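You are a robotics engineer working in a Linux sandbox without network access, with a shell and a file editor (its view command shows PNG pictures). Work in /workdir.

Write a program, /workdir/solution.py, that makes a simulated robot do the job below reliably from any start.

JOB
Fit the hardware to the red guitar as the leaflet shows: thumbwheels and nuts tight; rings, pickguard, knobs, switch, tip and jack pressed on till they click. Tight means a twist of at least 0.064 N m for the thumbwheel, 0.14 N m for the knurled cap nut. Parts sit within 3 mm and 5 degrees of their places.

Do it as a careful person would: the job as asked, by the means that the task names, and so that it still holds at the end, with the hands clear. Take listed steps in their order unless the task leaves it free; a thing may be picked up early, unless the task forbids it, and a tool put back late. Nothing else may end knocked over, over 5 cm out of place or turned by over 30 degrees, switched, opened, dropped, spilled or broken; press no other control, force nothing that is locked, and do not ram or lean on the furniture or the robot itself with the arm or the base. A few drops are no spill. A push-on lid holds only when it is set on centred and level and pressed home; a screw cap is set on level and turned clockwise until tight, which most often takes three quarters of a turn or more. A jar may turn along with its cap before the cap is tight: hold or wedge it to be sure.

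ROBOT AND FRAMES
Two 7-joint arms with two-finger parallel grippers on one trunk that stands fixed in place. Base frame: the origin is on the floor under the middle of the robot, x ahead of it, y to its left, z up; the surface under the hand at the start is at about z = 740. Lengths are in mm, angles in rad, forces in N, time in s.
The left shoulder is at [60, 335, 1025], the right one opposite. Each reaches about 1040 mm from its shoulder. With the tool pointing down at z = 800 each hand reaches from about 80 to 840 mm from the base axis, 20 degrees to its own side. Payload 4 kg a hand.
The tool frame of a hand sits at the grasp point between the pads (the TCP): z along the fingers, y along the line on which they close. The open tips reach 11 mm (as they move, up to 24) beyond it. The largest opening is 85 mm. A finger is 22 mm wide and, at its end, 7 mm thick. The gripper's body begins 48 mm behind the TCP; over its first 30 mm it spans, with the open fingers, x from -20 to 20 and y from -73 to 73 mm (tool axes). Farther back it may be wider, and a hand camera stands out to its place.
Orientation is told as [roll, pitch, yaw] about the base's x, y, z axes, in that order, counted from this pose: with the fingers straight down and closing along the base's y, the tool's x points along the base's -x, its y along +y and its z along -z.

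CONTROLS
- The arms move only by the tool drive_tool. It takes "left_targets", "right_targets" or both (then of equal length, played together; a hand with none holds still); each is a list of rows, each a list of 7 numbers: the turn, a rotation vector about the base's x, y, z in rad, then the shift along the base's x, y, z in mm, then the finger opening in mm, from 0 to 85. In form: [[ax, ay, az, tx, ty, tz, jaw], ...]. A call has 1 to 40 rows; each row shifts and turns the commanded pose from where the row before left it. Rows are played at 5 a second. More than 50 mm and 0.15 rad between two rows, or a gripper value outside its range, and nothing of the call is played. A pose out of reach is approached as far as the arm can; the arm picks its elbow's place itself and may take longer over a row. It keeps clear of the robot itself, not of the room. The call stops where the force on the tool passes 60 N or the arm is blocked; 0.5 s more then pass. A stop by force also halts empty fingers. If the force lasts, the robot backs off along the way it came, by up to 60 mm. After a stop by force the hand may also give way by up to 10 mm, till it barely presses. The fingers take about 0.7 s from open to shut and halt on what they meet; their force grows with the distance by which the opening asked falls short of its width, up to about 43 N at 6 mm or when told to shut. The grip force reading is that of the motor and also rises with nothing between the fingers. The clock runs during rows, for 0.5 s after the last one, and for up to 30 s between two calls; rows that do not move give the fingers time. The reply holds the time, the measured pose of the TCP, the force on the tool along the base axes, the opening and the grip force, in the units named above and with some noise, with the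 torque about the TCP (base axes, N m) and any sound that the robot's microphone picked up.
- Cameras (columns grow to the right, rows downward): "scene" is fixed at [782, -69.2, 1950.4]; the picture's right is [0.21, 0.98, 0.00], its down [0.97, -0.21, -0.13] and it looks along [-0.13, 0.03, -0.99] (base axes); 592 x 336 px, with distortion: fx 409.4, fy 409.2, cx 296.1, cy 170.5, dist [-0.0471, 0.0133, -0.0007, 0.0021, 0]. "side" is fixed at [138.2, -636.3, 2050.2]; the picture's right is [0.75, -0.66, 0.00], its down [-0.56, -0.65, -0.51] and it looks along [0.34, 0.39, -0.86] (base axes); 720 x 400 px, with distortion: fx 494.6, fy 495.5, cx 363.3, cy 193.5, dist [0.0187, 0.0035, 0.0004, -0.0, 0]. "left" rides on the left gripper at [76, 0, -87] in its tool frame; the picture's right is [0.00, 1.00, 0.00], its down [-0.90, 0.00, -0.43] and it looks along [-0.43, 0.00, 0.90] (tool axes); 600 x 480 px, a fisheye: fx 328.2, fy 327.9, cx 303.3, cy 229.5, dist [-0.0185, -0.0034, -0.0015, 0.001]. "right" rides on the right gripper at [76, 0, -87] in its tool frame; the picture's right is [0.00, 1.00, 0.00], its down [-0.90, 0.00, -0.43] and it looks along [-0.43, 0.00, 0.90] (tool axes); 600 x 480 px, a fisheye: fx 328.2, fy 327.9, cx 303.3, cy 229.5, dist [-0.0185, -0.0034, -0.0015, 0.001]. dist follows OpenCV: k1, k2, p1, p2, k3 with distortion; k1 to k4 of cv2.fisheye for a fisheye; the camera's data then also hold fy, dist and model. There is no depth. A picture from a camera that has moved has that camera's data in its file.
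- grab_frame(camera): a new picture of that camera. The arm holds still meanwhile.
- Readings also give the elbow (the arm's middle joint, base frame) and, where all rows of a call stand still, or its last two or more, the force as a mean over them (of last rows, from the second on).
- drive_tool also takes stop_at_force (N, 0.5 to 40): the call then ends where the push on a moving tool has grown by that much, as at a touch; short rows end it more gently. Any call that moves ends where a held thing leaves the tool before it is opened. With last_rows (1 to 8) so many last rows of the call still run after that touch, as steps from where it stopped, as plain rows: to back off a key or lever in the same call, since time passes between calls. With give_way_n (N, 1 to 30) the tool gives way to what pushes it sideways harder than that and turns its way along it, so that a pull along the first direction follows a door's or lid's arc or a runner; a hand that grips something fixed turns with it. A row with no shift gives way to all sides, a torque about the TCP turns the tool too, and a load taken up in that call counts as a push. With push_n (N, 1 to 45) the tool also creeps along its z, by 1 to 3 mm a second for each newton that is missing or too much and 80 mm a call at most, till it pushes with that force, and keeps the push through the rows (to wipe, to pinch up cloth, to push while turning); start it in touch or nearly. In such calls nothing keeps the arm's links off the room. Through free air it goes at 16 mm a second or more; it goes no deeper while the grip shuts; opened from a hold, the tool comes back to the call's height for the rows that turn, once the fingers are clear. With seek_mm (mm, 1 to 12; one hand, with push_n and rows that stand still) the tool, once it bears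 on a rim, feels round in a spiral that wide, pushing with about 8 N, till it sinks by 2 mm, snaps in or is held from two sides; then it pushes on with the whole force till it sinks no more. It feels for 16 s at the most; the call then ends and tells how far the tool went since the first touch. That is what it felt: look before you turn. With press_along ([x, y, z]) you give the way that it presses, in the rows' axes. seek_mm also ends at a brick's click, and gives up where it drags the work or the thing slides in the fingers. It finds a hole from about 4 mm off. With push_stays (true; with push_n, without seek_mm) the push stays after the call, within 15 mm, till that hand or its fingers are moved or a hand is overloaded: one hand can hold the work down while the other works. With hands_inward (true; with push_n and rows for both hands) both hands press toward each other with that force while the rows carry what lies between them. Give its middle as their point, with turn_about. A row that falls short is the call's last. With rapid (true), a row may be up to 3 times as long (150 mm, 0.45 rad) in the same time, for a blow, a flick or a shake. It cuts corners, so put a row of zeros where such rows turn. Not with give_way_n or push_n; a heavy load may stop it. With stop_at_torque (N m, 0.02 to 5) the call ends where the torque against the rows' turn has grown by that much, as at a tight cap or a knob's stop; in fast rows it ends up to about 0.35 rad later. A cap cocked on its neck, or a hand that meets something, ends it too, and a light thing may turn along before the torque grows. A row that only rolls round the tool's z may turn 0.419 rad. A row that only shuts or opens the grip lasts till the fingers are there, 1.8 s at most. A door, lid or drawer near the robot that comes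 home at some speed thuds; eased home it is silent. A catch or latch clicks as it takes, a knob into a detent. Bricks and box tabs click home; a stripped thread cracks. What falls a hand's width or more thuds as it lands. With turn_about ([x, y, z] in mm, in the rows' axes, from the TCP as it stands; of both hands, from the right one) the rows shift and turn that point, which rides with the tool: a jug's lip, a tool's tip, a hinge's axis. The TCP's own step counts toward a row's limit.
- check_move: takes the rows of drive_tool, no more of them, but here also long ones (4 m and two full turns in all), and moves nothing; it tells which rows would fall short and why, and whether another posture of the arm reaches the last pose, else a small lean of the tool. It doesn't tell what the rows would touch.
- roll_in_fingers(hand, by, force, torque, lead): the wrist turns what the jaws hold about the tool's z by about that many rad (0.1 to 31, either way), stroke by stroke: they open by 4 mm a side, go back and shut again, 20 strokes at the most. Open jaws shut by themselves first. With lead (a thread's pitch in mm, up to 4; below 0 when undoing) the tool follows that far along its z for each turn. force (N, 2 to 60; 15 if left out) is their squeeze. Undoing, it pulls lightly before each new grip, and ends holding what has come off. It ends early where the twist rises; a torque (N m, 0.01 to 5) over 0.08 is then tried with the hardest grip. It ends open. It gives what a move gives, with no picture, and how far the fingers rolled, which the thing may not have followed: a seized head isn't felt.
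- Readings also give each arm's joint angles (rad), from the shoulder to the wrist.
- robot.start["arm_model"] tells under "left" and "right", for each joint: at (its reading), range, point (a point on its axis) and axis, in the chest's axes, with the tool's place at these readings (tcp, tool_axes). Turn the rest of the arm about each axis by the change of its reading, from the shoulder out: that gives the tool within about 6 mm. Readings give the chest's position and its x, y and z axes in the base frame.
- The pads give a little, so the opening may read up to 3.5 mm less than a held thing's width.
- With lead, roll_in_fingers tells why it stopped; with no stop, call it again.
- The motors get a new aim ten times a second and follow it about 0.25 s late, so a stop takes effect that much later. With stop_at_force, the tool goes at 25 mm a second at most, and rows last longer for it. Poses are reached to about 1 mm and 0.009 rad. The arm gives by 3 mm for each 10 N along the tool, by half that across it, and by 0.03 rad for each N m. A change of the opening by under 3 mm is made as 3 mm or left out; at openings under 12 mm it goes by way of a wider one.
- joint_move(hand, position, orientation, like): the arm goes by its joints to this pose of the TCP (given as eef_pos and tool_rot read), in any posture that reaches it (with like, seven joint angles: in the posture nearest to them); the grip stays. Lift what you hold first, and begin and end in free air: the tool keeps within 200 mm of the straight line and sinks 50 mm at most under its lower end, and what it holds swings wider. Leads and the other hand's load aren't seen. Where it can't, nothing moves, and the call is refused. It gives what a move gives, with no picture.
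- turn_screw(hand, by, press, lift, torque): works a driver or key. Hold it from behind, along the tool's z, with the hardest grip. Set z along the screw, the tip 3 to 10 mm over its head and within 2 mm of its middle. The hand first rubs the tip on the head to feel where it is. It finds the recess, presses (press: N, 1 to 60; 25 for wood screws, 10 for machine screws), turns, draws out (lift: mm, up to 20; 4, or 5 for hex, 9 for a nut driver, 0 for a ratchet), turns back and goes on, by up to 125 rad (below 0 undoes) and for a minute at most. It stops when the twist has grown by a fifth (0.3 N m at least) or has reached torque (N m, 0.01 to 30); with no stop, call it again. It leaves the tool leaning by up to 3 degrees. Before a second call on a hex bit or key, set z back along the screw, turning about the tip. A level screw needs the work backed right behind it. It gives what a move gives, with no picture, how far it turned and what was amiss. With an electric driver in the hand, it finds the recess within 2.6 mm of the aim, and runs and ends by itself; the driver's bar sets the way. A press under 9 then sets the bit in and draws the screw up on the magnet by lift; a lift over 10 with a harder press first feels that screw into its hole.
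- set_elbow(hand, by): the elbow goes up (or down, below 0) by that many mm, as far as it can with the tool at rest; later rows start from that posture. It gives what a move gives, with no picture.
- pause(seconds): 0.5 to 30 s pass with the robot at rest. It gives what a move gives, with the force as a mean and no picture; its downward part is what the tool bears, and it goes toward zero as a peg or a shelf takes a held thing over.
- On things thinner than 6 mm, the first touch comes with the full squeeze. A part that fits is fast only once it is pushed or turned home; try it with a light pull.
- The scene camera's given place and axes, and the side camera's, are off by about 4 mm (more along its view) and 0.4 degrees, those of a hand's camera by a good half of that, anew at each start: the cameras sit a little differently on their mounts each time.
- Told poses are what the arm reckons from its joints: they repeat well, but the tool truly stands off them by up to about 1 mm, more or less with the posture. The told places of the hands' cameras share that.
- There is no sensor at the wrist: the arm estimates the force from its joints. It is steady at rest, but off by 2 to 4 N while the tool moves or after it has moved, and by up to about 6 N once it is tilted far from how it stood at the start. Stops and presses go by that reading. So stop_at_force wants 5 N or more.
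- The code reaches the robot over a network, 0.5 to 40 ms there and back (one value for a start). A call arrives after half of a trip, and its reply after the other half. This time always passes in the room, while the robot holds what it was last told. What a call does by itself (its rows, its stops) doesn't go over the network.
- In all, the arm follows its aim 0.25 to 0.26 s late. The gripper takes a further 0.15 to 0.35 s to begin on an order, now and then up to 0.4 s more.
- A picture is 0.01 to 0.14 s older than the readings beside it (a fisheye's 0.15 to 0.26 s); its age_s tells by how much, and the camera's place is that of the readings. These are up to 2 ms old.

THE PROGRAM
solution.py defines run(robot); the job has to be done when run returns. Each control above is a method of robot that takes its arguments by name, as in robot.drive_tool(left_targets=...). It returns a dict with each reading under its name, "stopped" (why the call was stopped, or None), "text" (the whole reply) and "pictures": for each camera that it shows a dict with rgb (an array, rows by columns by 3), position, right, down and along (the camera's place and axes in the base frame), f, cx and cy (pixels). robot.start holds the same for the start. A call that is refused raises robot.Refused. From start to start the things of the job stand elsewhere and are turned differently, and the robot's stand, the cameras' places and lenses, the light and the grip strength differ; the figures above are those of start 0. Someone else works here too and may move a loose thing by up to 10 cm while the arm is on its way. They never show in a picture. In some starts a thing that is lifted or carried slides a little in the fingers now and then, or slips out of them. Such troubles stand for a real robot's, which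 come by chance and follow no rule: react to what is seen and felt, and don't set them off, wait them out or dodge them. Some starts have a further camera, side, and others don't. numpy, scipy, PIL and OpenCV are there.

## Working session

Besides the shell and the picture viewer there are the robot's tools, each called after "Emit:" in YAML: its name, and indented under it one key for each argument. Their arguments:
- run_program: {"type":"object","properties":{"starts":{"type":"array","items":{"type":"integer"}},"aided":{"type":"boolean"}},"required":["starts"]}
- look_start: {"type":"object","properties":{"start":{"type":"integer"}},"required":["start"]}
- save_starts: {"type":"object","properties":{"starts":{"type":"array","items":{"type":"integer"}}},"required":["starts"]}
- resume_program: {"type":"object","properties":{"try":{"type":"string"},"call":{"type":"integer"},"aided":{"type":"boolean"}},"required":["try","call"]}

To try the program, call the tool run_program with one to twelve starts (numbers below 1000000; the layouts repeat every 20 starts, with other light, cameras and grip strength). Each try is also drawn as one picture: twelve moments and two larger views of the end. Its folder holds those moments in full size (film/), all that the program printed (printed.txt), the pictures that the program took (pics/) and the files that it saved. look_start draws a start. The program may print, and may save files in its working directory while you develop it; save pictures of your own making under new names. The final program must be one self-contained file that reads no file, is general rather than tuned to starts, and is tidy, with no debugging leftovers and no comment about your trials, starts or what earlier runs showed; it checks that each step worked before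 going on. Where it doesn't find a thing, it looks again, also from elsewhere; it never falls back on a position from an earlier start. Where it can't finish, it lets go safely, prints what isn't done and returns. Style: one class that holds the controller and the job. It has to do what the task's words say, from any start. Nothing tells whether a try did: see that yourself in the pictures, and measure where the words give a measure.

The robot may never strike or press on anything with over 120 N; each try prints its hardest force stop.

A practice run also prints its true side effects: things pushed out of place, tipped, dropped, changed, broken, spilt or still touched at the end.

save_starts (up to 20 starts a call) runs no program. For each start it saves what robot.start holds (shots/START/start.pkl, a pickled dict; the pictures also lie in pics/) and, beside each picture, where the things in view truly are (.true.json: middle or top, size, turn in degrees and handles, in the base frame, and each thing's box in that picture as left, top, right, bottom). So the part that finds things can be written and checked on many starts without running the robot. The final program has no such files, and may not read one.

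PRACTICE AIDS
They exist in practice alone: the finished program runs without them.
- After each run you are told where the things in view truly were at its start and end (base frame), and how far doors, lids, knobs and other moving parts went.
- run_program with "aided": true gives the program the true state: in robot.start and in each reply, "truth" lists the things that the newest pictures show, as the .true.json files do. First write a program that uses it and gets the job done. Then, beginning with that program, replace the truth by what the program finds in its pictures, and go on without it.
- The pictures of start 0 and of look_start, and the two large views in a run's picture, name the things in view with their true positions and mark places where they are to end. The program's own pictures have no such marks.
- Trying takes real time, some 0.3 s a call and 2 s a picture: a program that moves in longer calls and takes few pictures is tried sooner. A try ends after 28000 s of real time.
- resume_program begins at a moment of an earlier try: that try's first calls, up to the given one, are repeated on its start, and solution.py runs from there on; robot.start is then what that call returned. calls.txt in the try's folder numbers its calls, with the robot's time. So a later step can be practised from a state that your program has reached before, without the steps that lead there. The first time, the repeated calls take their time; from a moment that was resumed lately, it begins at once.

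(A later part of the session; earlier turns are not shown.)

```bash
cd /workdir && cat src/e_plan.py src/d_arm.py
```

```text
# Planning. A scene holds cells over the table with the heights of all that stands on them.

def scene_of(cells, heights, near=2, wide=6):
    """A scene with its heights widened by the margins that the fingers and the rest of a hand keep."""
    def widened(by):
        return cv2.dilate(np.maximum(heights, TABLE), round_patch(2 * round(by / cells.step) + 1))
    return SimpleNamespace(cells=cells, heights=heights, near=widened(near), wide=widened(wide))


def cramped(scene):
    return scene_of(scene.cells, scene.heights, 0, 4)


def stamp(heights, cells, solids, pose):
    """Raises the heights to the tops of some solids; one that slopes is taken slice by slice."""
    for solid in solids:
        corners = carry(pose, solid.corners)
        for z in np.unique(np.r_[np.arange(corners[:, 2].min(), corners[:, 2].max(), 3), corners[:, 2].max()]):
            upper = corners[corners[:, 2] > z - 3]
            outline = cv2.convexHull(upper[:, :2].astype(np.float32))[:, 0]
            low = np.maximum((outline.min(0) - cells.low) // cells.step, 0).astype(int)
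            window = heights[low[0]:low[0] + 100, low[1]:low[1] + 100]
            local = SimpleNamespace(low=cells.low + low * cells.step, step=cells.step)
            if window.size:
                np.maximum(window, fill(np.full(window.shape, -np.inf, np.float32), local, outline, z), out=window)


@lru_cache
def hand_points(opening, closed):
    """Points on the pads, all along their way from an opening to a narrower one, and on the rest of the hand."""
    rim = np.array([(x, -z) for side in (1, -1) for x, z in (
        (2 * side, 0), (6 * side, 0), (9.5 * side, 1.5), (11 * side, 5), (11 * side, 12), (11 * side, 22))])
    fingers = [(x, side * y, z + fingertip(max(2 * y - 13, closed)))
               for y in np.linspace(closed / 2 + 1, opening / 2 + 6.5, 4) for side in (1, -1) for x, z in rim]
    fingers += [(x, side * (opening / 2 + out), fingertip(opening) - back)
                for x in (-8, 0, 8) for side in (1, -1) for out, back in ((10, 6), (14, 14), (15, 25))]
    body = linkage(opening)[2:]
    body = [s for s in body if s.high > 8] + [
        prism(oblong(44, 84), -100, -64), prism(circle(90, corners=12), -310, -104),
        prism(oblong(26, 40, -43), -125, -84), prism(oblong(34, 30, 82), -118, -84),
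        prism(oblong(40, 96, 62), -175, -130)]
    return np.array(fingers), np.vstack([np.vstack([s.corners, edge_points(s, 22)[:, :3]]) for s in body])


def placed(poses, points):
    return points @ np.swapaxes(poses[..., :3, :3], -1, -2) + poses[..., None, :3, 3]


def room(scene, poses, points, wide=False):
    """How far points that ride with some poses stay above the scene."""
    points = placed(poses, points)
    return (points[..., 2] - look_up(scene.wide if wide else scene.near, scene.cells, points)).min(-1)


def hand_room(scene, poses, opening, closed, wide=False):
    fingers, body = hand_points(round(opening), round(closed))
    return np.minimum(room(scene, poses, fingers, wide), room(scene, poses, body, True) - 5)


def orientations(yaws, pitches, rolls=(0.0,)):
    return np.array([level(0, 0, 0, yaw) @ frame(axes=turn((roll, 0, 0))) @ tool((0, 0, 0), 0, pitch)
                     for yaw in yaws for pitch in pitches for roll in rolls])


def moved_to(poses, places):
    poses = np.broadcast_to(poses, np.broadcast_shapes(poses.shape, (*places.shape[:-1], 4, 4))).copy()
    poses[..., :3, 3] = places
    return poses


def all_round(count):
    return np.arange(count) * 2 * PI / count


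def squeezed(hold, pose, hand_pose):
    """A part's pose in the tool frame once the pads have turned it to their faces and brought it to the middle."""
    held = inverse(hand_pose) @ pose
    if hold.across is None:
        swing = least_turn(held[:3, 2], unit(held[:3, 2] * (1, 0, 1)))
    else:
        swing = least_turn(held[:3, hold.across], np.array([0, np.sign(held[1, hold.across]), 0]))
    middle = carry(held, hold.middle)
    return frame(middle * (1, 0, 1), turn(swing)) @ frame(-middle) @ held


def closing_yaws(hold, pose):
    """The yaws at which a hand closes squarely on a part."""
    if hold.across is None and tilt_of(pose) % (PI - 0.3) < 0.3:
        return all_round(36)
    line = pose[:3, hold.across] if hold.across is not None else np.cross(UP, pose[:3, 2])
    return np.arctan2(line[1], line[0]) + np.array([PI / 2, -PI / 2])


def seatings(hand, name, held, seat, scene):
    """Hand poses that bring a held part to its seat, and what each costs."""
    repeats, width = KINDS[name].repeats, KINDS[name].grips[0].width
    turns = np.arange(0, 2 * PI - 0.01, repeats or PI / 18)
    poses = np.array([seat @ level(0, 0, 0, yaw) @ inverse(held) for yaw in turns])
    raised = poses + frame((0, 0, 4)) - np.eye(4)
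    blocked = np.where(hand_room(scene, raised, width + 7, width) < 0, np.inf, 0)
    return poses, strain(hand, poses, 50) + blocked + 0.3 * (hand_room(scene, raised, width + 7, width, True) < 0)


def plan_fitting(hand, name, pose, seat, scene):
    """The best grasp with which a hand takes an upright part straight to its seat, or None.

    Without a pose, it only tells whether the hand can reach the seat."""
    hold, plans = KINDS[name].grips[0], []
    for pitch in (0,) if FITS[name].torque else (0, -0.2, 0.2):
        rise = KINDS[name].tips + 6 * abs(np.sin(pitch)) + 5 * (1 - np.cos(pitch))
        lowest = np.r_[hold.middle[:2], rise]
        for yaw in closing_yaws(hold, np.eye(4))[:1 if hold.across is None else 2]:
            inward = tool(lowest, yaw, pitch) @ frame((0, 0, -fingertip(hold.width)))
            cost = seatings(hand, name, inverse(inward), seat, scene)[1].min() + 4 * abs(pitch)
            if pose is None:
                plans.append(SimpleNamespace(cost=cost))
                continue
            turns = all_round(36) if hold.across is None else [0.0]
            poses = np.array([pose @ level(0, 0, 0, by) @ inward for by in turns])
            for spare in (14, 8):
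                opening = min(hold.width + spare, 85)
                costs = cost + strain(hand, poses, 70) + 0.1 * (14 - spare) + tightness(scene, poses, opening, hold.width)
                plans.append(SimpleNamespace(cost=costs.min(), hand=hand, hold=hold, opening=opening, width=hold.width,
                                             grasp=inverse(pose) @ poses[costs.argmin()]))
    return min((plan for plan in plans if np.isfinite(plan.cost)), key=lambda plan: plan.cost, default=None)


def tightness(scene, poses, opening, closed):
    """What it costs that a grasp comes close to other things; infinite if it would touch them."""
    return (np.where(hand_room(scene, poses, opening, closed) < 0.7, np.inf, 0)
            + 0.5 * (hand_room(scene, poses, opening, closed, True) < 0.7))


def grasps(hand, hold, pose, scene, askew):
    """Hand poses that could take a part as it lies, with their openings and costs, the best of each orientation."""
    yaws = closing_yaws(hold, pose)
    if len(yaws) == 2:
        yaws = (yaws[:, None] + ((0, -0.2, 0.2, -0.4, 0.4) if askew else (0,))).ravel()
    else:
        yaws = yaws[::2]
    slope = 0 if hold.across is None else min(abs(np.arcsin(np.clip(pose[2, hold.across], -1, 1))), 0.5)
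    rolls = {0, *((slope, -slope) if slope > 0.05 else ()), *((0.17, -0.17) if askew else ())}
    turned = orientations(yaws, np.radians(np.arange(-60, 51, 7.5)), sorted(rolls))
    line = turned[:, :3, 1] @ pose[:3, 2 if hold.across is None else hold.across]
    off = np.abs(np.arcsin(line)) if hold.across is None else np.arccos(np.minimum(np.abs(line), 1))
    tip, middle = fingertip(hold.width), carry(pose, hold.middle)
    bites = np.array([(x, 0, tip - z) for x in (0, -3, 3, -6, 6, -9, 9) for z in np.arange(-3, 12, 1.5)])
    for axes, skew in zip(turned, off):
        poses = moved_to(axes, middle - bites @ axes[:3, :3].T)
        if skew > 0.5 or np.isinf(strain(hand, poses[5], 70)):
            continue
        x, _, z = np.moveaxis(bites[:, None] + (carry(pose, hold.patch) - middle) @ axes[:3, :3], -1, 0)
        corner = np.stack([np.abs(x) - 6, z - tip + 5])
        depth = 5 - np.linalg.norm(np.maximum(corner, 0), axis=0) - np.minimum(corner.max(0), 0)
        cover = np.clip((depth - 0.5) / 2.5, 0, 1).mean(1)
        clear = placed(inverse(pose) @ poses, hand_points(round(hold.width), round(hold.width))[0])[..., 2].min(1)
        keep = (cover > (0.18 if askew else 0.3)) & (clear > hold.above)
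        if keep.any():
            costs = 2.5 * (1 - cover) + 0.03 * np.abs(bites[:, 0]) + 3 * skew + 0.5 * tilt_of(axes @ frame(
                axes=POINTING_DOWN)) ** 2 + strain(hand, poses[5], 70)
            yield poses[keep], costs[keep], hold.width + 30 * np.tan(skew)


def plan_moves(hand, name, pose, scene, lean, askew):
    """Grasps, the best first, with which a hand can take a part and set it down on a flat top at some tilt."""
    shape, plans = SHAPES[name], []
    for rank, hold in enumerate(KINDS[name].grips):
        for poses, costs, width in grasps(hand, hold, pose, scene, askew):
            held = np.array([squeezed(hold, pose, p) for p in poses[:1]])[0]
            rest = laid_down(name, held, lean)
            if rest is None:
                continue
            helds = moved_to(held, held[:3, 3] - (poses[:, :3, 3] - poses[0, :3, 3]) @ poses[0, :3, :3])
            puts = rest @ np.linalg.inv(helds)
            fingers, body = hand_points(round(hold.width + 8), round(hold.width))
            drops = np.maximum(1.2 - placed(puts, fingers)[..., 2].min(1), 0)
            if placed(puts[0], body)[:, 2].min() < 8:
                continue
            costs = costs + np.where(drops > 4, np.inf, 0.3 * drops) + 0.4 * rank + 0.5 * tilt_of(
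                puts[0] @ frame(axes=POINTING_DOWN)) ** 2
            for spare in (14, 8):
                opening = min(width + spare, 85)
                total = costs + 0.1 * (14 - spare) + tightness(scene, poses, opening, hold.width)
                best = total.argmin()
                if np.isfinite(total[best]):
                    plans.append(SimpleNamespace(
                        cost=total[best], hand=hand, hold=hold, opening=opening, width=width,
                        grasp=inverse(pose) @ poses[best], held=helds[best], rest=shifted(rest, drops[best] * UP)))
    return sorted(plans, key=lambda plan: plan.cost)


def laid_down(name, held, lean):
    """How a held part lies at a tilt on a flat top at the origin with the closing line level, or None."""
    line = held[1, :3]
    if lean and abs(line[2]) > 0.1:
        return None
    choices = [frame(axes=turn(side * lean * line)) for side in (1, -1)]
    rest = min(choices, key=lambda choice: (choice @ inverse(held))[2, 2])
    if KINDS[name].repeats and 0 < lean < PI and abs(line[1]) < 0.9:
        return None
    skin = carry(rest, SHAPES[name].skin)
    return shifted(rest, -np.r_[carry(rest, SHAPES[name].middle)[:2], skin[:, 2].min()])


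def spots(hand, name, hold, held, rest, scene, near, helper):
    """Free, flat places, the best first, where a hand can set a part down within easy reach of a helper hand."""
    cells, width = scene.cells, hold.width
    places = np.dstack([cells.places, scene.heights])[5::10, 5::10].reshape(-1, 3)
    places = places[np.isin(places[:, 2], (TABLE, TABLE + BOARD, TABLE + BODY))]
    away = np.linalg.norm(places[:, :2] - (60, 335 * SIDE[helper]), axis=1)
    places, away = places[(away > 330) & (away < 715)], away[(away > 330) & (away < 715)]
    outline = cv2.convexHull(carry(rest, SHAPES[name].skin)[:, :2].astype(np.float32))[:, 0]
    rim = along_outline(outline, 5)[0]
    turns = np.array([level(0, 0, 0, yaw) for yaw in all_round(24)])
    frames = moved_to(turns, places[:, None]).reshape(-1, 4, 4)
    costs = np.repeat(0.002 * np.linalg.norm(places - near, axis=1) + 0.5 * ((away - 520) / 190) ** 4
                      + 0.5 * (places[:, 2] == TABLE + BODY), len(turns))
    costs += strain(hand, frames @ rest @ inverse(held), 70)
    for margin, cost in ((-6, np.inf), (0, np.inf), (6, np.inf), (12, np.inf), (20, 0.3), (28, 0.2), (38, 0.1)):
        frames, costs = frames[np.isfinite(costs)], costs[np.isfinite(costs)]
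        points = placed(frames, np.pad(rim + margin * unit(rim), ((0, 0), (0, 1))))
        costs += np.where((look_up(scene.heights, cells, points) != points[..., 2]).any(1), cost, 0)
    order = np.argsort(costs)[:1500]
    poses, costs = frames[order] @ rest, costs[order]
    costs += tightness(scene, poses @ inverse(held), width + 10, width)
    return [poses[i] for i in np.argsort(costs) if np.isfinite(costs[i])]


def best_fitting(name, pose, seat, scene):
    """The best plan of either hand to fit a part as it lies, or None."""
    if tilt_of(pose) > 0.01:
        return None
    plans = [plan_fitting(hand, name, pose, seat, scene) for hand in SIDE]
    return min(filter(None, plans), key=lambda plan: plan.cost - 0.001 * SIDE[plan.hand] * pose[1, 3], default=None)


def plan_staging(name, pose, seat, scene, skip):
    """A grasp and a place that bring a part closer to being fitted: upright if may be, else less overturned."""
    fitters = [(plan.cost, hand) for hand in SIDE if (plan := plan_fitting(hand, name, None, seat, scene))]
    hands = sorted(SIDE, key=lambda hand: -SIDE[hand] * pose[1, 3])
    leans = [lean for lean in KINDS[name].lies if lean < tilt_of(pose) + 0.45]
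    for lean in leans:
        for askew, around in ((False, scene), (True, scene), (True, cramped(scene))):
            for hand in hands:
                helpers = [hand] if lean else [h for cost, h in sorted((c + 1.5 * (h != hand), h) for c, h in fitters)]
                plans = plan_moves(hand, name, pose, around, lean, askew)
                for plan in (plans[skip % len(plans):] + plans)[:min(len(plans), 4)] if plans else ():
                    for helper in helpers + [hand] * (hand not in helpers):
                        for plan.spot in spots(hand, name, plan.hold, plan.held, plan.rest, scene, pose[:3, 3], helper)[:60:6]:
                            if helper not in helpers or leads_on(helper, name, plan.spot, seat, scene):
                                return plan
    return None


def leads_on(hand, name, pose, seat, scene):
    """Whether a hand could go on with a part that lies so."""
    tilt = tilt_of(pose)
    if tilt < 0.01:
        return bool(plan_fitting(hand, name, pose, seat, scene))
    return any(plan_moves(hand, name, pose, scene, lean, False) for lean in KINDS[name].lies if lean < tilt - 0.45)


def drag_shifts(name, pose, scene):
    """Shifts along which nothing stands in a part's way and it can't fall far, the roomiest at the end first."""
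    skin, middle = carry(pose, SHAPES[name].skin), carry(pose, SHAPES[name].middle)
    shifts = np.array([turn(angle * UP)[0] * far for far in (12, 25, 45, 70, 100) for angle in all_round(24)])
    ways, low = shifts[:, None] * np.linspace(0, 1, 21)[:, None], skin[:, 2].min()
    firm = cv2.erode(np.maximum(scene.heights, TABLE), round_patch(3))
    buried = look_up(firm, scene.cells, skin + ways[:, :, None]) > skin[:, 2] + 2
    free = ~(buried & ~buried[:, :1]).any((1, 2)) & (look_up(scene.heights, scene.cells, middle + ways).min(1) > low - 14)
    rim = along_outline(cv2.convexHull(skin[:, :2].astype(np.float32))[:, 0], 4)[0] - middle[:2]
    around = middle + np.pad(np.vstack([rim + margin * unit(rim) for margin in (0, 5, 10, 16)]), ((0, 0), (0, 1)))
    crowding = np.clip(look_up(scene.heights, scene.cells, around + shifts[:, None]) - low - 2, 0, 12).mean(1)
    return shifts[free][np.argsort((crowding + 0.004 * np.linalg.norm(shifts, axis=1))[free])]


def plan_drag(name, pose, scene):
    """A hand, its pose with the shut fingertips on a part's top, and a shift that drags the part into the open."""
    tops, middle = from_above(SHAPES[name], pose, 1.5)[0], carry(pose, SHAPES[name].middle)
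    top = tops[np.argmax(tops[:, 2] - 0.1 * np.linalg.norm(tops - middle, axis=1))]
    tops = tops[(np.linalg.norm(tops - top, axis=1) < 6) & (tops[:, 2] > top[2] - 1)]
    tops = np.vstack([top, tops[::len(tops) // 6 + 1]])
    turned = orientations(all_round(24), (0, -0.25, 0.25, -0.5, 0.5))
    lowest = fingertip(0) * turned[:, :3, 2] - 6 * np.sign(turned[:, 2:3, 0].round(2)) * turned[:, :3, 0]
    poses = moved_to(turned, tops[:, None] - lowest).reshape(-1, 4, 4)
    awkward = poses[:, 2, 2] + np.repeat(0.1 * np.linalg.norm(tops - top, axis=1), len(turned))
    around = cramped(scene)
    for shift in drag_shifts(name, pose, scene)[:24]:
        way = moved_to(poses, poses[:, :3, 3] + shift * np.linspace(0, 1, 6)[:, None, None])
        cost = awkward + tightness(around, way, 0, 0).max(0)
        costs = {hand: cost + strain(hand, way, 70).max(0) for hand in SIDE}
        hand = min(costs, key=lambda hand: costs[hand].min())
        if np.isfinite(costs[hand].min()):
            return hand, poses[costs[hand].argmin()], shift
    return None


def within_reach(hand, poses):
    far, bend, _ = posture(hand, poses)
    return bool(np.all((far > 280) & (far < 728) & (bend < 2.0)))


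def plan_route(hand, start, goal, twist, scene, points):
    """The corners of a low way between two poses on which some points that ride with the hand pass over all things."""
    routes = []
    for limit in (np.inf, 700, 620, 540, 460, 380):
        first, second = (shifted(pose, (min(limit - pose[0, 3], 0), 0, 0)) for pose in (start, goal))
        poses = np.vstack([way_between(hand, a, b, twist, 20) for a, b in ((start, first), (first, second), (second, goal))])
        lowest = placed(poses, points)[..., 2].min(1)
        height = (poses[:, 2, 3] + np.maximum(15 - room(scene, poses, points, True), TABLE + BODY + 12 - lowest)).max()
        poses[:, 2, 3] = np.maximum(poses[:, 2, 3], height)
        detour = length(first - start) + length(second - goal)
        corners = [shifted(pose, max(height - pose[2, 3], 0) * UP) for pose in (start, first, second, goal)]
        routes.append((height + 0.2 * detour + 300 * (not within_reach(hand, poses)), corners))
        if routes[-1][0] < TABLE + 130:
            break
    return min(routes, key=lambda route: route[0])[1]


def plan_view(hand, point, heading, distance, mount, scene):
    """What it costs a hand's camera to see a point from about a heading and a distance, and the pose for that."""
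    wanted = np.array([0.55 * np.cos(heading), 0.55 * np.sin(heading), 0.835])
    turned = orientations(all_round(24), (-0.5, -0.25, 0, 0.25, 0.5))
    poses, costs = [], []
    for angle in (0.0, 0.22, 0.45):
        back = turned[:, :3, :3] @ (np.sin(angle), 0, -np.cos(angle))
        line = point + back[:, None] * np.arange(20, 121, 20)[:, None]
        hidden = (line[..., 2] < look_up(scene.wide, scene.cells, line)).any(1)
        for further in (0, 25, 60, 110):
            poses.append(moved_to(turned, point + (distance + further) * back - turned[:, :3, :3] @ mount[:3, 3]))
            costs.append(3 * np.linalg.norm(back - wanted, axis=1) + 0.015 * further + 2 * hidden + 0.6 * abs(angle - 0.3)
                         + turned[:, 2, 2] + strain(hand, poses[-1], 30))
    poses, costs = np.vstack(poses), np.concatenate(costs)
    for batch in np.array_split(np.argsort(costs), 24):
        free = np.isfinite(costs[batch]) & (hand_room(scene, poses[batch], 85, 85, True) > 14)
        if free.any():
            return costs[batch[free.argmax()]], poses[batch[free.argmax()]]
    return np.inf, None


# The arms

GIVE = 0.3  # mm for each newton of push
SWIVEL = 0.72  # how far the upper arm is turned to hold the elbow outward
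PARKED = [-1.3, 0.23, -SWIVEL, 1.82, 0.16, 1.16, 2.17]


def lean_and_spin(pose):
    """A tool's orientation as a lean from pointing down and a spin about its own axis."""
    lean = least_turn(-UP, pose[:3, 2])
    return lean, yaw_of(turn(-lean) @ pose[:3, :3] @ POINTING_DOWN)


def posture(hand, poses):
    """The shoulder's distance from the wrist, the wrist's bend and its twist that tool poses call for."""
    side, upper, fore = SIDE[hand], 421.0, 314.0
    wrist = poses[..., :3, 3] - 309.5 * poses[..., :3, 2] - (60, 335 * side, 1025)
    x, y, z = np.moveaxis(wrist, -1, 0)
    far = np.linalg.norm(wrist, axis=-1)
    bend = np.arccos(np.clip((far ** 2 - upper ** 2 - fore ** 2) / (2 * upper * fore), -1, 1))
    aside = fore * np.sin(bend) * np.sin(SWIVEL)
    out = np.sqrt(np.maximum(x * x + y * y - aside ** 2, 1))
    polar = np.arctan2(out, z) - np.arctan2(fore * np.sin(bend) * np.cos(SWIVEL), upper + fore * np.cos(bend))
    heading = np.arctan2(y, x) + side * np.arctan2(aside, out)
    elbow = upper * np.stack([np.sin(polar) * np.cos(heading), np.sin(polar) * np.sin(heading), np.cos(polar)], -1)
    x, y, z = np.moveaxis(np.einsum("...i,...ij->...j", unit(wrist - elbow), poses[..., :3, :3]), -1, 0)
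    return far, np.arccos(z), (-side * np.arctan2(y, -x)) % (2 * PI)


def strain(hand, poses, rise=0.0):
    """How awkward tool poses are for an arm, also when they are raised by rise; infinite where it can't take them."""
    worst = 0.0
    for z in {0.0, rise}:
        far, bend, twist = posture(hand, poses + frame((0, 0, z)) - np.eye(4))
        loads = np.abs([(far - 510) / (212 if z else 208), (bend - 1.12) / 0.8, (twist - PI) / (PI - 0.35)])
        worst = np.maximum(worst, np.where(loads.max(0) < 1, 0.4 * np.sum(loads ** 6, 0), np.inf))
    return worst


def way_between(hand, start, end, twist, step):
    """Poses from start to end that spin the tool whichever way its wrist, now at twist, allows."""
    (lean, spin), (last_lean, last_spin) = lean_and_spin(start), lean_and_spin(end)

    def poses(count, by):
        return np.array([frame(start[:3, 3] + t * (end[:3, 3] - start[:3, 3]),
                               turn(lean + t * (last_lean - lean)) @ turn((0, 0, spin + t * by)) @ POINTING_DOWN)
                         for t in np.linspace(0, 1, count + 1)])

    by, far = wrap(last_spin - spin), length(end[:3, 3] - start[:3, 3])
    twists = np.unwrap(posture(hand, poses(8, by))[2])
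    reached = twist + twists[-1] - twists[0]
    if abs(reached - PI) > PI + 0.1 and np.hypot(*(end - start)[:2, 3]) + 200 * abs(by) > 25:
        by += np.sign(PI - reached) * 2 * PI * SIDE[hand]
    way = poses(16, by)
    turned = 16 * max(length(turn_of(b @ inverse(a))) for a, b in zip(way, way[1:]))
    return poses(int(np.ceil(max(far / step, turned / 0.14, 1))), by)
```

```bash
cd /workdir && cat src/cb_find.py src/ca_tint.py
```

```text
# Finding things. A site holds views with all that is known struck out, cells with the heights of the firm
# ground and of the tops of all things, and the shapes and poses of the others that may hide a part.

FAINT = 0.035  # a reading less sure than this is of nothing


def middle_of(thing):
    return carry(thing.pose, SHAPES[thing.name].middle)


def turned_over(name, pose):
    middle = SHAPES[name].middle
    return pose @ frame(middle, turn((PI, 0, 0))) @ frame(-middle)


def grid(low, high, step):
    """Cells over a stretch of the table, their rows along x."""
    x, y = np.meshgrid(np.arange(low[0], high[0], step), np.arange(low[1], high[1], step), indexing="ij")
    return SimpleNamespace(low=np.array(low[:2], float), step=step, places=np.dstack([x, y]), shape=x.shape)


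def fill(image, cells, outline, value):
    corners = np.round((np.asarray(outline)[:, 1::-1] - cells.low[::-1]) / cells.step * 16).astype(np.int32)
    cv2.fillPoly(image, [corners], float(value), shift=4)
    return image


def look_up(image, cells, points):
    return sample(image, (points[..., 1::-1] - cells.low[::-1]) / cells.step, False)


def chart(views, cells, z, paints, reach=1.3, ground=None):
    """For each paint, how well the views agree that the cells show it at a height, where no ground hides them."""
    points = np.dstack([cells.places, np.broadcast_to(z, cells.shape)]).reshape(-1, 3)
    sums, weights = np.zeros((len(paints), len(points))), np.zeros(len(points))
    for view in views:
        to = points - view.pose[:3, 3]
        near = np.flatnonzero(to[:, 0] ** 2 + to[:, 1] ** 2 < (reach * to[:, 2]) ** 2)
        for rise in () if ground is None else (12, 24, 34):
            passed = points[near] + rise * to[near] / to[near, 2:]
            near = near[passed[:, 2] > look_up(ground, cells, passed)]
        tints = tints_at(view, points[near])
        weight = (tints > 0) * (200 / np.linalg.norm(to[near], axis=1)) ** 2
        weights[near] += weight
        for total, paint in zip(sums, paints):
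            total[near] += weight * np.log(0.1 + 0.9 * suit(paint, tints))
    agreed = (np.exp(sums / np.maximum(weights, 1e-9)) - 0.1) / 0.9
    return np.where(weights > 0, agreed, np.nan).astype(np.float32).reshape(-1, *cells.shape)


def correlate(image, kernel):
    return cv2.filter2D(np.nan_to_num(image), -1, kernel.astype(np.float32), borderType=cv2.BORDER_CONSTANT)


def find_guitar(views, shape):
    """The guitar's pose, from its red outline and its cavities, and the share of its edges that were found."""
    cells = grid((200, -600), (1100, 600), 4)
    red, = chart(views, cells, TABLE + BODY, ["red"], 2.0)
    around = grid((-260, -260), (261, 261), 4)
    guesses = []
    for yaw in np.arange(0, 2 * PI, PI / 40):
        axes = turn((0, 0, yaw))[:2, :2].T
        body = fill(np.zeros(around.shape), around, GUITAR_OUTLINE @ axes, 1)
        kernel = 2 * body - cv2.dilate(body, np.ones((13, 13)))
        for outline in CAVITIES.values():
            fill(kernel, around, outline @ axes, -1)
        scores = correlate(red - 0.4, kernel)
        guesses.append((scores.max(), level(*cells.places.reshape(-1, 2)[scores.argmax()], TABLE + BODY, yaw)))
    guess = max(guesses, key=lambda g: g[0])[1]
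    views = best_views(views, guess[:3, 3], 3, False)
    return max((fit(shape, guess @ level(x, y, 0), views, (0.002, 0.002, 0.06, 8, 8, 0.5), (12, 8, 5, 3, 2, 2))
                for x, y in ((0, 0), (5, 5), (5, -5), (-5, 5), (-5, -5))), key=lambda result: result[1])


def best_views(views, point, count, inside=True):
    """The nearest views that show a point."""
    showing = [v for v in views if not inside or tints_at(v, np.reshape(point, (1, 3)))[0] > 0]
    return sorted(showing, key=lambda v: length(v.pose[:3, 3] - point))[:count]


def blobs(mask, least):
    count, labels, stats, _ = cv2.connectedComponentsWithStats(mask.astype(np.uint8), connectivity=4)
    return [labels == i for i in range(1, count) if stats[i, cv2.CC_STAT_AREA] >= least]


def round_patch(size):
    return cv2.getStructuringElement(cv2.MORPH_ELLIPSE if size > 4 else cv2.MORPH_RECT, (size, size))


def opened(mask, size):
    return cv2.morphologyEx(mask.astype(np.uint8), cv2.MORPH_OPEN, round_patch(size)) > 0


def find_boards(views, cells):
    """The outlines of the wooden boards that the parts are laid out on."""
    wood, = chart(views, cells, TABLE + BOARD, ["wood"])
    outlines = []
    for blob in blobs(opened(wood > 0.5, 3), 12000 / cells.step ** 2):
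        middle, size, angle = cv2.minAreaRect(cells.places[blob].astype(np.float32))
        outlines.append(cv2.boxPoints((middle, np.add(size, 2 * cells.step), angle)).astype(float))
    return outlines


def from_above(shape, pose, step):
    """Points all over what a part shows from above, and the numbers of their paints."""
    middle, solids = carry(pose, shape.middle), shape.solids + shape.marks
    places = grid(middle - shape.radius, middle + shape.radius, step).places.reshape(-1, 2)
    eye, rays = middle + 4000 * UP, unit(np.c_[places - middle[:2], np.full(len(places), -4000)])
    depth, which = cast(solids, carry(inverse(pose), eye), rays @ pose[:3, :3])
    met = which >= 0
    return eye + rays[met] * depth[met, None], np.array([PAINTS.index(solid.paint) for solid in solids])[which[met]]


def pattern(name, lean):
    """What a part that lies at some tilt shows from above."""
    shape = SHAPES[name]
    rest = frame(axes=turn((0, lean, 0)))
    rest[:3, 3] = -np.r_[carry(rest, shape.middle)[:2], carry(rest, shape.skin)[:, 2].min()]
    step = 1.5 if shape.radius < 30 else 3.0
    points, paints = from_above(shape, rest, step)
    repeats = KINDS[name].repeats if lean in (0, PI) else 2 * PI
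    yaws = np.linspace(0, repeats, max(1, round(repeats * max(shape.radius, 25) / 7)), endpoint=False)
    return SimpleNamespace(name=name, rest=rest, places=points[:, :2], paints=paints, yaws=yaws,
                           area=len(paints) * step ** 2, layer=int(points[:, 2].mean() > 13))


PATTERNS = [pattern(name, lean) for name in SHAPES for lean in KINDS[name].lies]


def guesses(blob, names, evidence, cells, ground, beyond):
    """The poses of parts that best explain a blob in the charts, the best first.

    Their middles lie within the blob or, where it may show just a piece of a part, up to some way beyond."""
    area = blob.sum() * cells.step ** 2
    hull = fill(np.zeros(cells.shape, np.uint8), cells, convex_hull(cells, blob), 1)
    middles = np.argwhere(cv2.dilate(hull, round_patch(2 * round(beyond / cells.step) + 1)))
    stride = int(np.sqrt(len(middles) / (2000 if beyond else 500))) + 1
    middles = middles[~np.any(middles % stride, 1)]
    found = []
    for shown in PATTERNS:
        if shown.name in names and (beyond or 0.12 * area < shown.area < 1.8 * area):
            turned = (shown.places @ (1, 1j) / cells.step) * np.exp(1j * shown.yaws)[:, None]
            offsets = (np.round(turned.real) + shown.paints * cells.shape[0]) * cells.shape[1] + np.round(turned.imag)
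            scores = np.array([evidence[shown.layer].take(
                (middles @ (cells.shape[1], 1))[:, None] + offset, mode="clip").mean(1) for offset in offsets.astype(int)])
            for half in np.array_split(np.arange(len(scores)), 2 if shown.yaws[-1] > PI else 1):
                yaw, middle = np.unravel_index(scores[half].argmax(), scores[half].shape)
                cell = tuple(middles[middle])
                found.append(SimpleNamespace(
                    name=shown.name, gain=scores[half].max() * shown.area,
                    pose=level(*cells.places[cell], ground[cell], shown.yaws[half[yaw]]) @ shown.rest))
    return sorted(found, key=lambda guess: -guess.gain)


def likeness(shape, pose, views, others=()):
    """How well pictures show a model's paints within its outline, and something else around it."""
    inner, outer = [], []
    for view in views:
        pixels = project(view, carry(pose, shape.skin))
        low, high = pixels.min(0) - 7, pixels.max(0) + 7
        stride = max(1.0, np.sqrt(np.prod(high - low) / 2500))
        pixels = grid(low, high, stride).places
        tints = sample(view.tints, pixels, False).astype(int)
        rays, eye = rays_of(view, pixels.reshape(-1, 2)), view.pose[:3, 3]
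        solids = shape.solids + shape.marks
        depth, which = cast(solids, carry(inverse(pose), eye), rays @ pose[:3, :3])
        for other, at in others:
            met = cast(other.solids, carry(inverse(at), eye), rays @ at[:3, :3])[0]
            tints[(met < depth).reshape(tints.shape)] = 0
        which = which.reshape(tints.shape)
        apart = stride * cv2.distanceTransform((which < 0).astype(np.uint8), cv2.DIST_L2, 3)
        outer.append(1 - suit("thing", tints[(apart > 2) & (apart < 5 + stride) & (tints > 0)]))
        for number, solid in enumerate(solids):
            inner.append(suit(solid.paint, tints[(which == number) & (tints > 0)]))
    inner, outer = np.concatenate(inner), np.concatenate(outer)
    return (inner.mean(), outer.mean()) if min(len(inner), len(outer)) > 20 else (0.0, 0.0)


def convex_hull(cells, mask):
    return cv2.convexHull(cells.places[mask].astype(np.float32))[:, 0]


def find_ground(views, cells, guitar):
    """The heights of the table and its boards (-inf beside it) and of the big things that are no part of the job."""
    table, raised, red = chart(views, cells, TABLE + 2, ["table", "raised", "red"], 1.7)
    ground = fill(np.full(cells.shape, -np.inf, np.float32), cells, convex_hull(cells, opened(table > 0.5, 7)), TABLE)
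    for outline in find_boards(views, cells):
        fill(ground, cells, outline, TABLE + BOARD)
    body = fill(np.zeros(cells.shape), cells, carry(guitar, np.pad(GUITAR_OUTLINE, ((0, 0), (0, 1)))), 1)
    raised = (raised > 0.5) & (ground == TABLE) & (cv2.dilate(body, np.ones((13, 13))) == 0)
    raised = cv2.medianBlur(raised.astype(np.uint8), 5)
    clutter, free = np.zeros(cells.shape, np.float32), ground > 0
    for blob in blobs(opened(raised, round(80 / cells.step)), 1):
        blob = blob.astype(np.uint8)
        for _ in range(round(30 / cells.step)):
            blob = cv2.dilate(blob, None) & raised
        if np.nanmean(red[blob > 0]) < 0.05:
            rise = np.minimum(6 + 1.2 * cells.step * cv2.distanceTransform(blob, cv2.DIST_L2, 3), 45) * blob
            free &= ~opened(blob, round(30 / cells.step))
        else:
            rise = leaflet_rise(cells, convex_hull(cells, blob > 0), guitar[:2, 3])
            free &= rise == 0
        clutter = np.maximum(clutter, (TABLE + rise) * (rise > 0))
    return ground, clutter, free


def leaflet_rise(cells, footprint, guitar):
    """How high the leaflet stands: it leans back from the edge that faces the guitar."""
    corners = cv2.approxPolyDP(footprint, 8, True)[:, 0]
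    sides = list(zip(corners, np.roll(corners, -1, 0)))
    start, end = min(sides, key=lambda side: length((side[0] + side[1]) / 2 - guitar) - length(side[1] - side[0]))
    way = unit(end - start)
    back = way[::-1] * (1, -1) * np.sign(way[::-1] * (1, -1) @ (start - guitar))
    along, behind = (cells.places - start) @ way, (cells.places - start) @ back
    reach = ((footprint - start) @ way)[(footprint - start) @ back < 60]
    return np.clip(2.2 * (behind + 4), 0, 285) * ((along > reach.min() - 4) & (along < reach.max() + 4) & (behind < 290))


def rests(shape, pose, site):
    """The poses near a given one in which a part may rest on other things, or on the ground just beside them."""
    middle = carry(pose, shape.middle)
    skin = carry(pose, shape.skin) - middle
    leans = np.clip(14 / shape.radius, 0.3, 0.8) * np.linspace(-1, 1, 21)
    turns = Rotation.from_rotvec([(x, y, 0) for x in leans for y in leans]).as_matrix()
    points, found = skin @ turns.transpose(0, 2, 1) + middle * (1, 1, 0), {}
    for floor in (site.tops, cv2.erode(site.ground, round_patch(7))):
        heights = (look_up(floor, site.cells, points) - points[..., 2]).max(1).astype(np.float32).reshape(21, 21)
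        heights += 0.3 * np.hypot(*np.meshgrid(leans, leans))
        lowest = np.pad((heights == cv2.erode(heights, np.ones((7, 7))))[1:-1, 1:-1], 1).ravel()
        for i in sorted(np.flatnonzero(lowest), key=heights.take)[:2] + [len(turns) // 2]:
            found[i, round(heights.take(i))] = frame((*middle[:2], heights.take(i)), turns[i]) @ frame(-middle) @ pose
    return list(found.values())


def edge_shares(shape, pose, views, others):
    """The share of a model's edges that the views show, and that of its marks in the view that shows them best."""
    found, worth, marks = 0.0, 1e-6, []
    for view in views:
        edges = seek_edges(shape, pose, view, 2, others)
        hit, mark = edges.found * np.exp(-0.5 * edges.offset ** 2), edges.mark
        found, worth = found + hit[~mark] @ edges.worth[~mark], worth + edges.worth[~mark].sum()
        facing = unit(view.pose[:3, 3] - edges.points) @ pose[:3, :3] * shape.edges[edges.index, 6:9]
        mark &= facing.sum(1) > 0.4
        if mark.sum() > 6:
            marks.append(hit[mark].mean())
    return found / worth, max(marks, default=None)


def bore_odds(name, pose, views):
    """What it says for a round part's pose that views of its underside do or don't show the dark bore."""
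    contrasts = []
    bore = next((mark for mark in SHAPES[name].marks if mark.paint == "bore" and mark.low < 0), None)
    for view in views if bore and not KINDS[name].repeats else ():
        if unit(view.pose[:3, 3] - pose[:3, 3]) @ pose[:3, 2] < -0.3:
            rim = np.pad(bore.outline, ((0, 0), (0, 1)))
            pixels = project(view, carry(pose, np.vstack([0.35 * rim, 1.55 * rim])))
            if sample(view.clear, pixels, False).all():
                light = sample(view.image, pixels + grid((-2, -2), (2.1, 2.1), 1).places.reshape(-1, 1, 2)).sum(2) + 20
                inner, outer = np.split(light, 2, axis=1)
                contrasts.append(np.log(np.sort(outer, axis=1)[:, 1] / inner.mean(1)).max())
    return np.interp(max(contrasts), (0.06, 0.16), (0.5, 2.5)) if contrasts else 1.0


def close_to(shape, pose, things):
    """Those of some shapes with their poses that are close enough to a part to hide it."""
    middle = carry(pose, shape.middle)
    return [(other, at) for other, at in things
            if length(carry(at, other.middle) - middle) < other.radius + shape.radius + 30]


def examine(name, pose, site):
    """A part fitted to a site's views from a guessed pose, with how sure that is."""
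    shape = SHAPES[name]
    views, others = best_views(site.views, carry(pose, shape.middle), 4), close_to(shape, pose, site.others)
    if not views:
        return SimpleNamespace(name=name, pose=pose, sure=0.0, terms=())
    pose, _ = fit(shape, pose, views, (0.05, 0.05, 0.2, 6, 6, 1.5), (7, 5, 3, 2, 2), others)
    share, marks = edge_shares(shape, pose, views, others)
    inside, around = likeness(shape, pose, views, others)
    skin = carry(pose, shape.skin)
    nearby = skin + np.array([(4, 4, 0), (4, -4, 0), (-4, 4, 0), (-4, -4, 0)])[:, None]
    sunk = np.percentile(look_up(site.ground, site.cells, nearby).min(0) - skin[:, 2], 92)
    afloat = (skin[:, 2] - look_up(site.tops, site.cells, nearby).max(0)).min()
    gap = max(sunk * max(sunk / 4, 1), afloat, 0)
    usual = np.interp(tilt_of(pose), (0.1, 0.5, 1.6, 2.6), (1, 0.85, 0.8, 0.6))
    marked = 1 if marks is None else 0.75 + 0.9 * marks
    sure = share * inside * around * usual * marked / (1 + (gap / 5) ** 2)
    return SimpleNamespace(name=name, pose=pose, sure=float(sure), terms=(share, inside, around, marks or -1, gap))


def surest_first(readings):
    return sorted(readings, key=lambda reading: -reading.sure)


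def polished(readings, site):
    """Some weak readings, the surest first, with what examining the surest of them from poses nearby brings."""
    def is_new(reading):
        return all(farthest(carry(reading.pose, 20 * np.eye(3)), carry(pose, 20 * np.eye(3))) > 3 for pose in tried)

    readings, tried = surest_first(readings), []
    while len(tried) < 4 and readings[0].sure < 0.3 and (best := next(filter(is_new, readings), None)):
        tried.append(best.pose)
        middle, ways = middle_of(best), (*np.eye(3), *-np.eye(3))
        changes = [frame(middle + 5 * way) for way in ways] + [frame(middle, turn(0.3 * way)) for way in ways]
        readings = surest_first(readings + [examine(best.name, change @ frame(-middle) @ best.pose, site)
                                            for change in changes])
    return readings


def variants(reading, site):
    """Other poses that a part may have which was read in some pose: the other way round, or at rest near it."""
    pose, middle, turns = reading.pose, middle_of(reading), []
    if tilt_of(pose) > 0.7 or KINDS[reading.name].repeats > PI:
        turns.append(PI * UP)
    if PI in KINDS[reading.name].lies and abs(pose[2, 2]) > 0.7:
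        turns.append(PI * pose[:3, 0])
    return [frame(middle, turn(by)) @ frame(-middle) @ pose for by in turns] + rests(SHAPES[reading.name], pose, site)


def every_way(name, middle, site):
    """Poses in which a part may lie at a place, turned in all manner of ways."""
    place = (*middle[:2], look_up(site.ground, site.cells, middle[None])[0])
    return [level(*place, yaw) @ shown.rest for shown in PATTERNS if shown.name == name
            for yaw in all_round(min(len(shown.yaws), 8))]


def settled(name, pose):
    """A fitted pose made exact where the part evidently lies on a flat top."""
    shape, tilt = SHAPES[name], tilt_of(pose)
    lean = min(KINDS[name].lies, key=lambda lean: abs(lean - tilt))
    if abs(lean - tilt) * shape.radius < 2.5:
        middle = carry(pose, shape.middle)
        pose = frame(middle, turn(unit(np.cross(UP, pose[:3, 2])) * (lean - tilt))) @ frame(-middle) @ pose
    gap = min((carry(pose, shape.skin)[:, 2].min() - TABLE - z for z in (0, BOARD, BODY)), key=abs)
    return shifted(pose, -gap * UP) if abs(gap) < 2.5 else pose


def explained(view, things, name):
    """A view that says nothing where it shows some known things, unless a named part's colour lies over them."""
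    view, seen = SimpleNamespace(**vars(view)), view.tints.astype(int)
    view.tints = view.tints.copy()
    paint = max(SHAPES[name].solids, key=lambda solid: solid.radius).paint if name else "table"
    for shape, pose in things:
        if unit(carry(view.into, carry(pose, shape.middle)))[2] > 0.3:
            outline = cv2.convexHull(np.round(project(view, carry(pose, shape.skin))).astype(np.int32))
            mask = cv2.polylines(cv2.fillConvexPoly(np.zeros_like(view.clear), outline, 1), [outline], True, 1, 5)
            inside = np.flatnonzero(mask * seen)
            tints = seen.take(inside)
            own = np.max([suit(solid.paint, tints) for solid in shape.solids + shape.marks], 0)
            view.tints.put(inside[suit(paint, tints) < own + 0.3], KNOWN)
    return view


def shadow(cells, name, pose, margin=0):
    """The cells that a part covers."""
    mask = fill(np.zeros(cells.shape, np.uint8), cells,
                cv2.convexHull(carry(pose, SHAPES[name].skin)[:, :2].astype(np.float32))[:, 0], 1)
    size = 2 * round(margin / cells.step) + 1
    return cv2.dilate(mask, np.ones((size, size))) > 0


def find_parts(names, free, site, lost=False):
    """Explains what lies on the free cells as parts: for each thing, its likeliest readings, the surest first.

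    A lost part may be faint or partly hidden."""
    least, beyond = (FAINT, 0.7 * SHAPES[min(names)].radius) if lost else (0.12, 0)
    cells, thing = site.cells, PAINTS.index("thing")
    base = np.minimum(cv2.blur(cv2.dilate(site.tops, np.ones((5, 5))), (5, 5)), site.tops + BOARD)
    charts = [np.nan_to_num(chart(site.views, cells, base + rise, PAINTS, ground=site.ground)) for rise in (6, 16)]
    evidence = [0.6 * (c[thing] * free) + 0.6 * (c * free) - 0.5 for c in charts]
    taken = (np.maximum(charts[0][thing], charts[1][thing]) > 0.5) & free
    waiting, things = blobs(opened(taken, 2), 100 / cells.step ** 2), []
    while waiting:
        blob = waiting.pop()
        tries = guesses(blob, names, evidence, cells, base, beyond)
        tries = [guess for guess in tries[:16] if guess.gain > max(0.55 * tries[0].gain, 25)]
        readings = surest_first(examine(guess.name, pose, site)
                                for guess in tries for pose in rests(SHAPES[guess.name], guess.pose, site))
        if readings and readings[0].sure > least:
            things.append(polished(readings, site) if lost else readings)
            covered = shadow(cells, things[-1][0].name, things[-1][0].pose, 2)
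            for layer in evidence:
                layer[:, covered] = -0.3
            if (blob & covered).any():
                waiting += blobs(opened(blob & ~covered, 4), 130 / cells.step ** 2)
    return things


# Colours, as the logarithms of red over green, of blue over green and of green, counted from the table's.
# Each tint is a chain of colours, from shade to glare, with the tolerance around it.

TINTS = {
    "table": ([(0.0, 0.0, -1.1), (0.0, 0.0, 0.22), (0.07, 0.04, 0.36)], (0.04, 0.04, 0.1)),
    "wood": ([(0.4, -0.14, -0.9), (0.37, -0.1, -0.15), (0.33, -0.05, 0.05), (0.3, -0.02, 0.1)], (0.032, 0.05, 0.1)),
    "red": ([(1.2, 0.14, -1.7), (1.45, 0.14, -1.3), (0.9, 0.14, -0.7), (0.55, 0.14, -0.22), (0.42, 0.14, 0.0)],
            (0.06, 0.06, 0.2)),
    "gold": ([(0.55, -0.9, -0.9), (0.38, -0.6, -0.3), (0.2, -0.55, -0.4), (0.33, -0.55, 0.15), (0.22, -0.2, 0.3),
              (0.2, 0.12, 0.4)], (0.08, 0.15, 0.2)),
    "black": ([(0.3, 0.0, -1.6), (0.15, 0.05, -1.4), (0.22, 0.11, -0.9), (0.21, 0.13, -0.45)], (0.08, 0.08, 0.2)),
    "steel": ([(0.21, 0.11, -0.5), (0.21, 0.12, 0.45)], (0.07, 0.07, 0.15)),
    "cream": ([(0.27, -0.09, -0.25), (0.25, -0.05, 0.15), (0.21, 0.12, 0.45), (0.21, 0.1, 0.1)], (0.05, 0.07, 0.12)),
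    "mirror": ([(0.05, 0.0, -0.7), (0.22, 0.08, -0.6), (0.21, 0.12, 0.45)], (0.1, 0.1, 0.2)),
    "bore": ([(0.3, 0.0, -1.6), (0.22, 0.1, -0.5), (0.5, -0.8, -1.2), (0.35, -0.5, -0.5)], (0.1, 0.15, 0.2)),
    "orange": ([(0.75, -0.9, -0.9), (0.58, -0.85, -0.25), (0.54, -0.55, 0.05), (0.3, -0.3, 0.15)], (0.08, 0.17, 0.2)),
}
GLARE = (0.21, 0.12, 0.42)
KNOWN = 1  # the place in the table of tints that speaks neither for nor against any paint
PAINTS = list(TINTS) + ["thing", "raised"]
TINT_LOW, TINT_STEP, TINT_STEPS = np.array([-0.5, -1.4, -2.2]), np.array([0.0125, 0.02, 0.1]), (170, 100, 32)


def tint_table():
    """For every colour, how well it suits each paint; "thing" is whatever isn't table, board or guitar."""
    colours = TINT_LOW + TINT_STEP * (np.indices(TINT_STEPS).reshape(3, -1).T + 0.5)
    suits = []
    for chain, tolerance in TINTS.values():
        points, chain = colours / tolerance, np.divide(chain, tolerance)
        off = np.inf
        for start, way in zip(chain, np.diff(chain, axis=0)):
            along = np.clip((points - start) @ way / (way @ way), 0, 1)
            off = np.minimum(off, np.sum((points - start - along[:, None] * way) ** 2, 1))
        suits.append(np.exp(-0.5 * off))
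    suits = np.array(suits).T
    ground = suits[:, :3] / (suits[:, :3].sum(1) + 0.4 * suits[:, 3:].max(1) + 0.03)[:, None]
    thing = 1 - ground.sum(1, keepdims=True)
    table = np.c_[ground, thing * np.sqrt(suits[:, 3:]), thing, thing[:, 0] + ground[:, 2]]
    table[KNOWN] = 0.4
    return np.round(255 * table).astype(np.uint8).T.reshape(len(PAINTS), -1)


TINT_TABLE = tint_table()


def read_tints(view):
    """Gives each pixel of a view its place in the table of tints."""
    red, green, blue = np.moveaxis(np.log(view.image + 12), -1, 0)
    colours = np.dstack([red - green, blue - green, green])
    table = (view.clear > 0) & (colours[..., 0] < -0.1) & (colours[..., 1] < 0.02) & (green > 4.3)
    colours -= np.median(colours[table], 0) if table.sum() > 1500 else (-0.2, -0.14, 5.25)
    colours[view.image.min(2) > 232] = GLARE
    steps = np.clip((colours - TINT_LOW) / TINT_STEP, 0, np.subtract(TINT_STEPS, 1)).astype(int)
    view.tints = np.ravel_multi_index(np.moveaxis(steps, -1, 0), TINT_STEPS).astype(np.float32)
    view.tints[view.clear == 0] = 0


def tints_at(view, points):
    """The places in the table of tints of what a view shows at some points; nought where it shows nothing."""
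    return sample(view.tints, project(view, points), False).astype(int)


def suit(paint, tints):
    return TINT_TABLE[PAINTS.index(paint)][tints] / np.float32(255)
```

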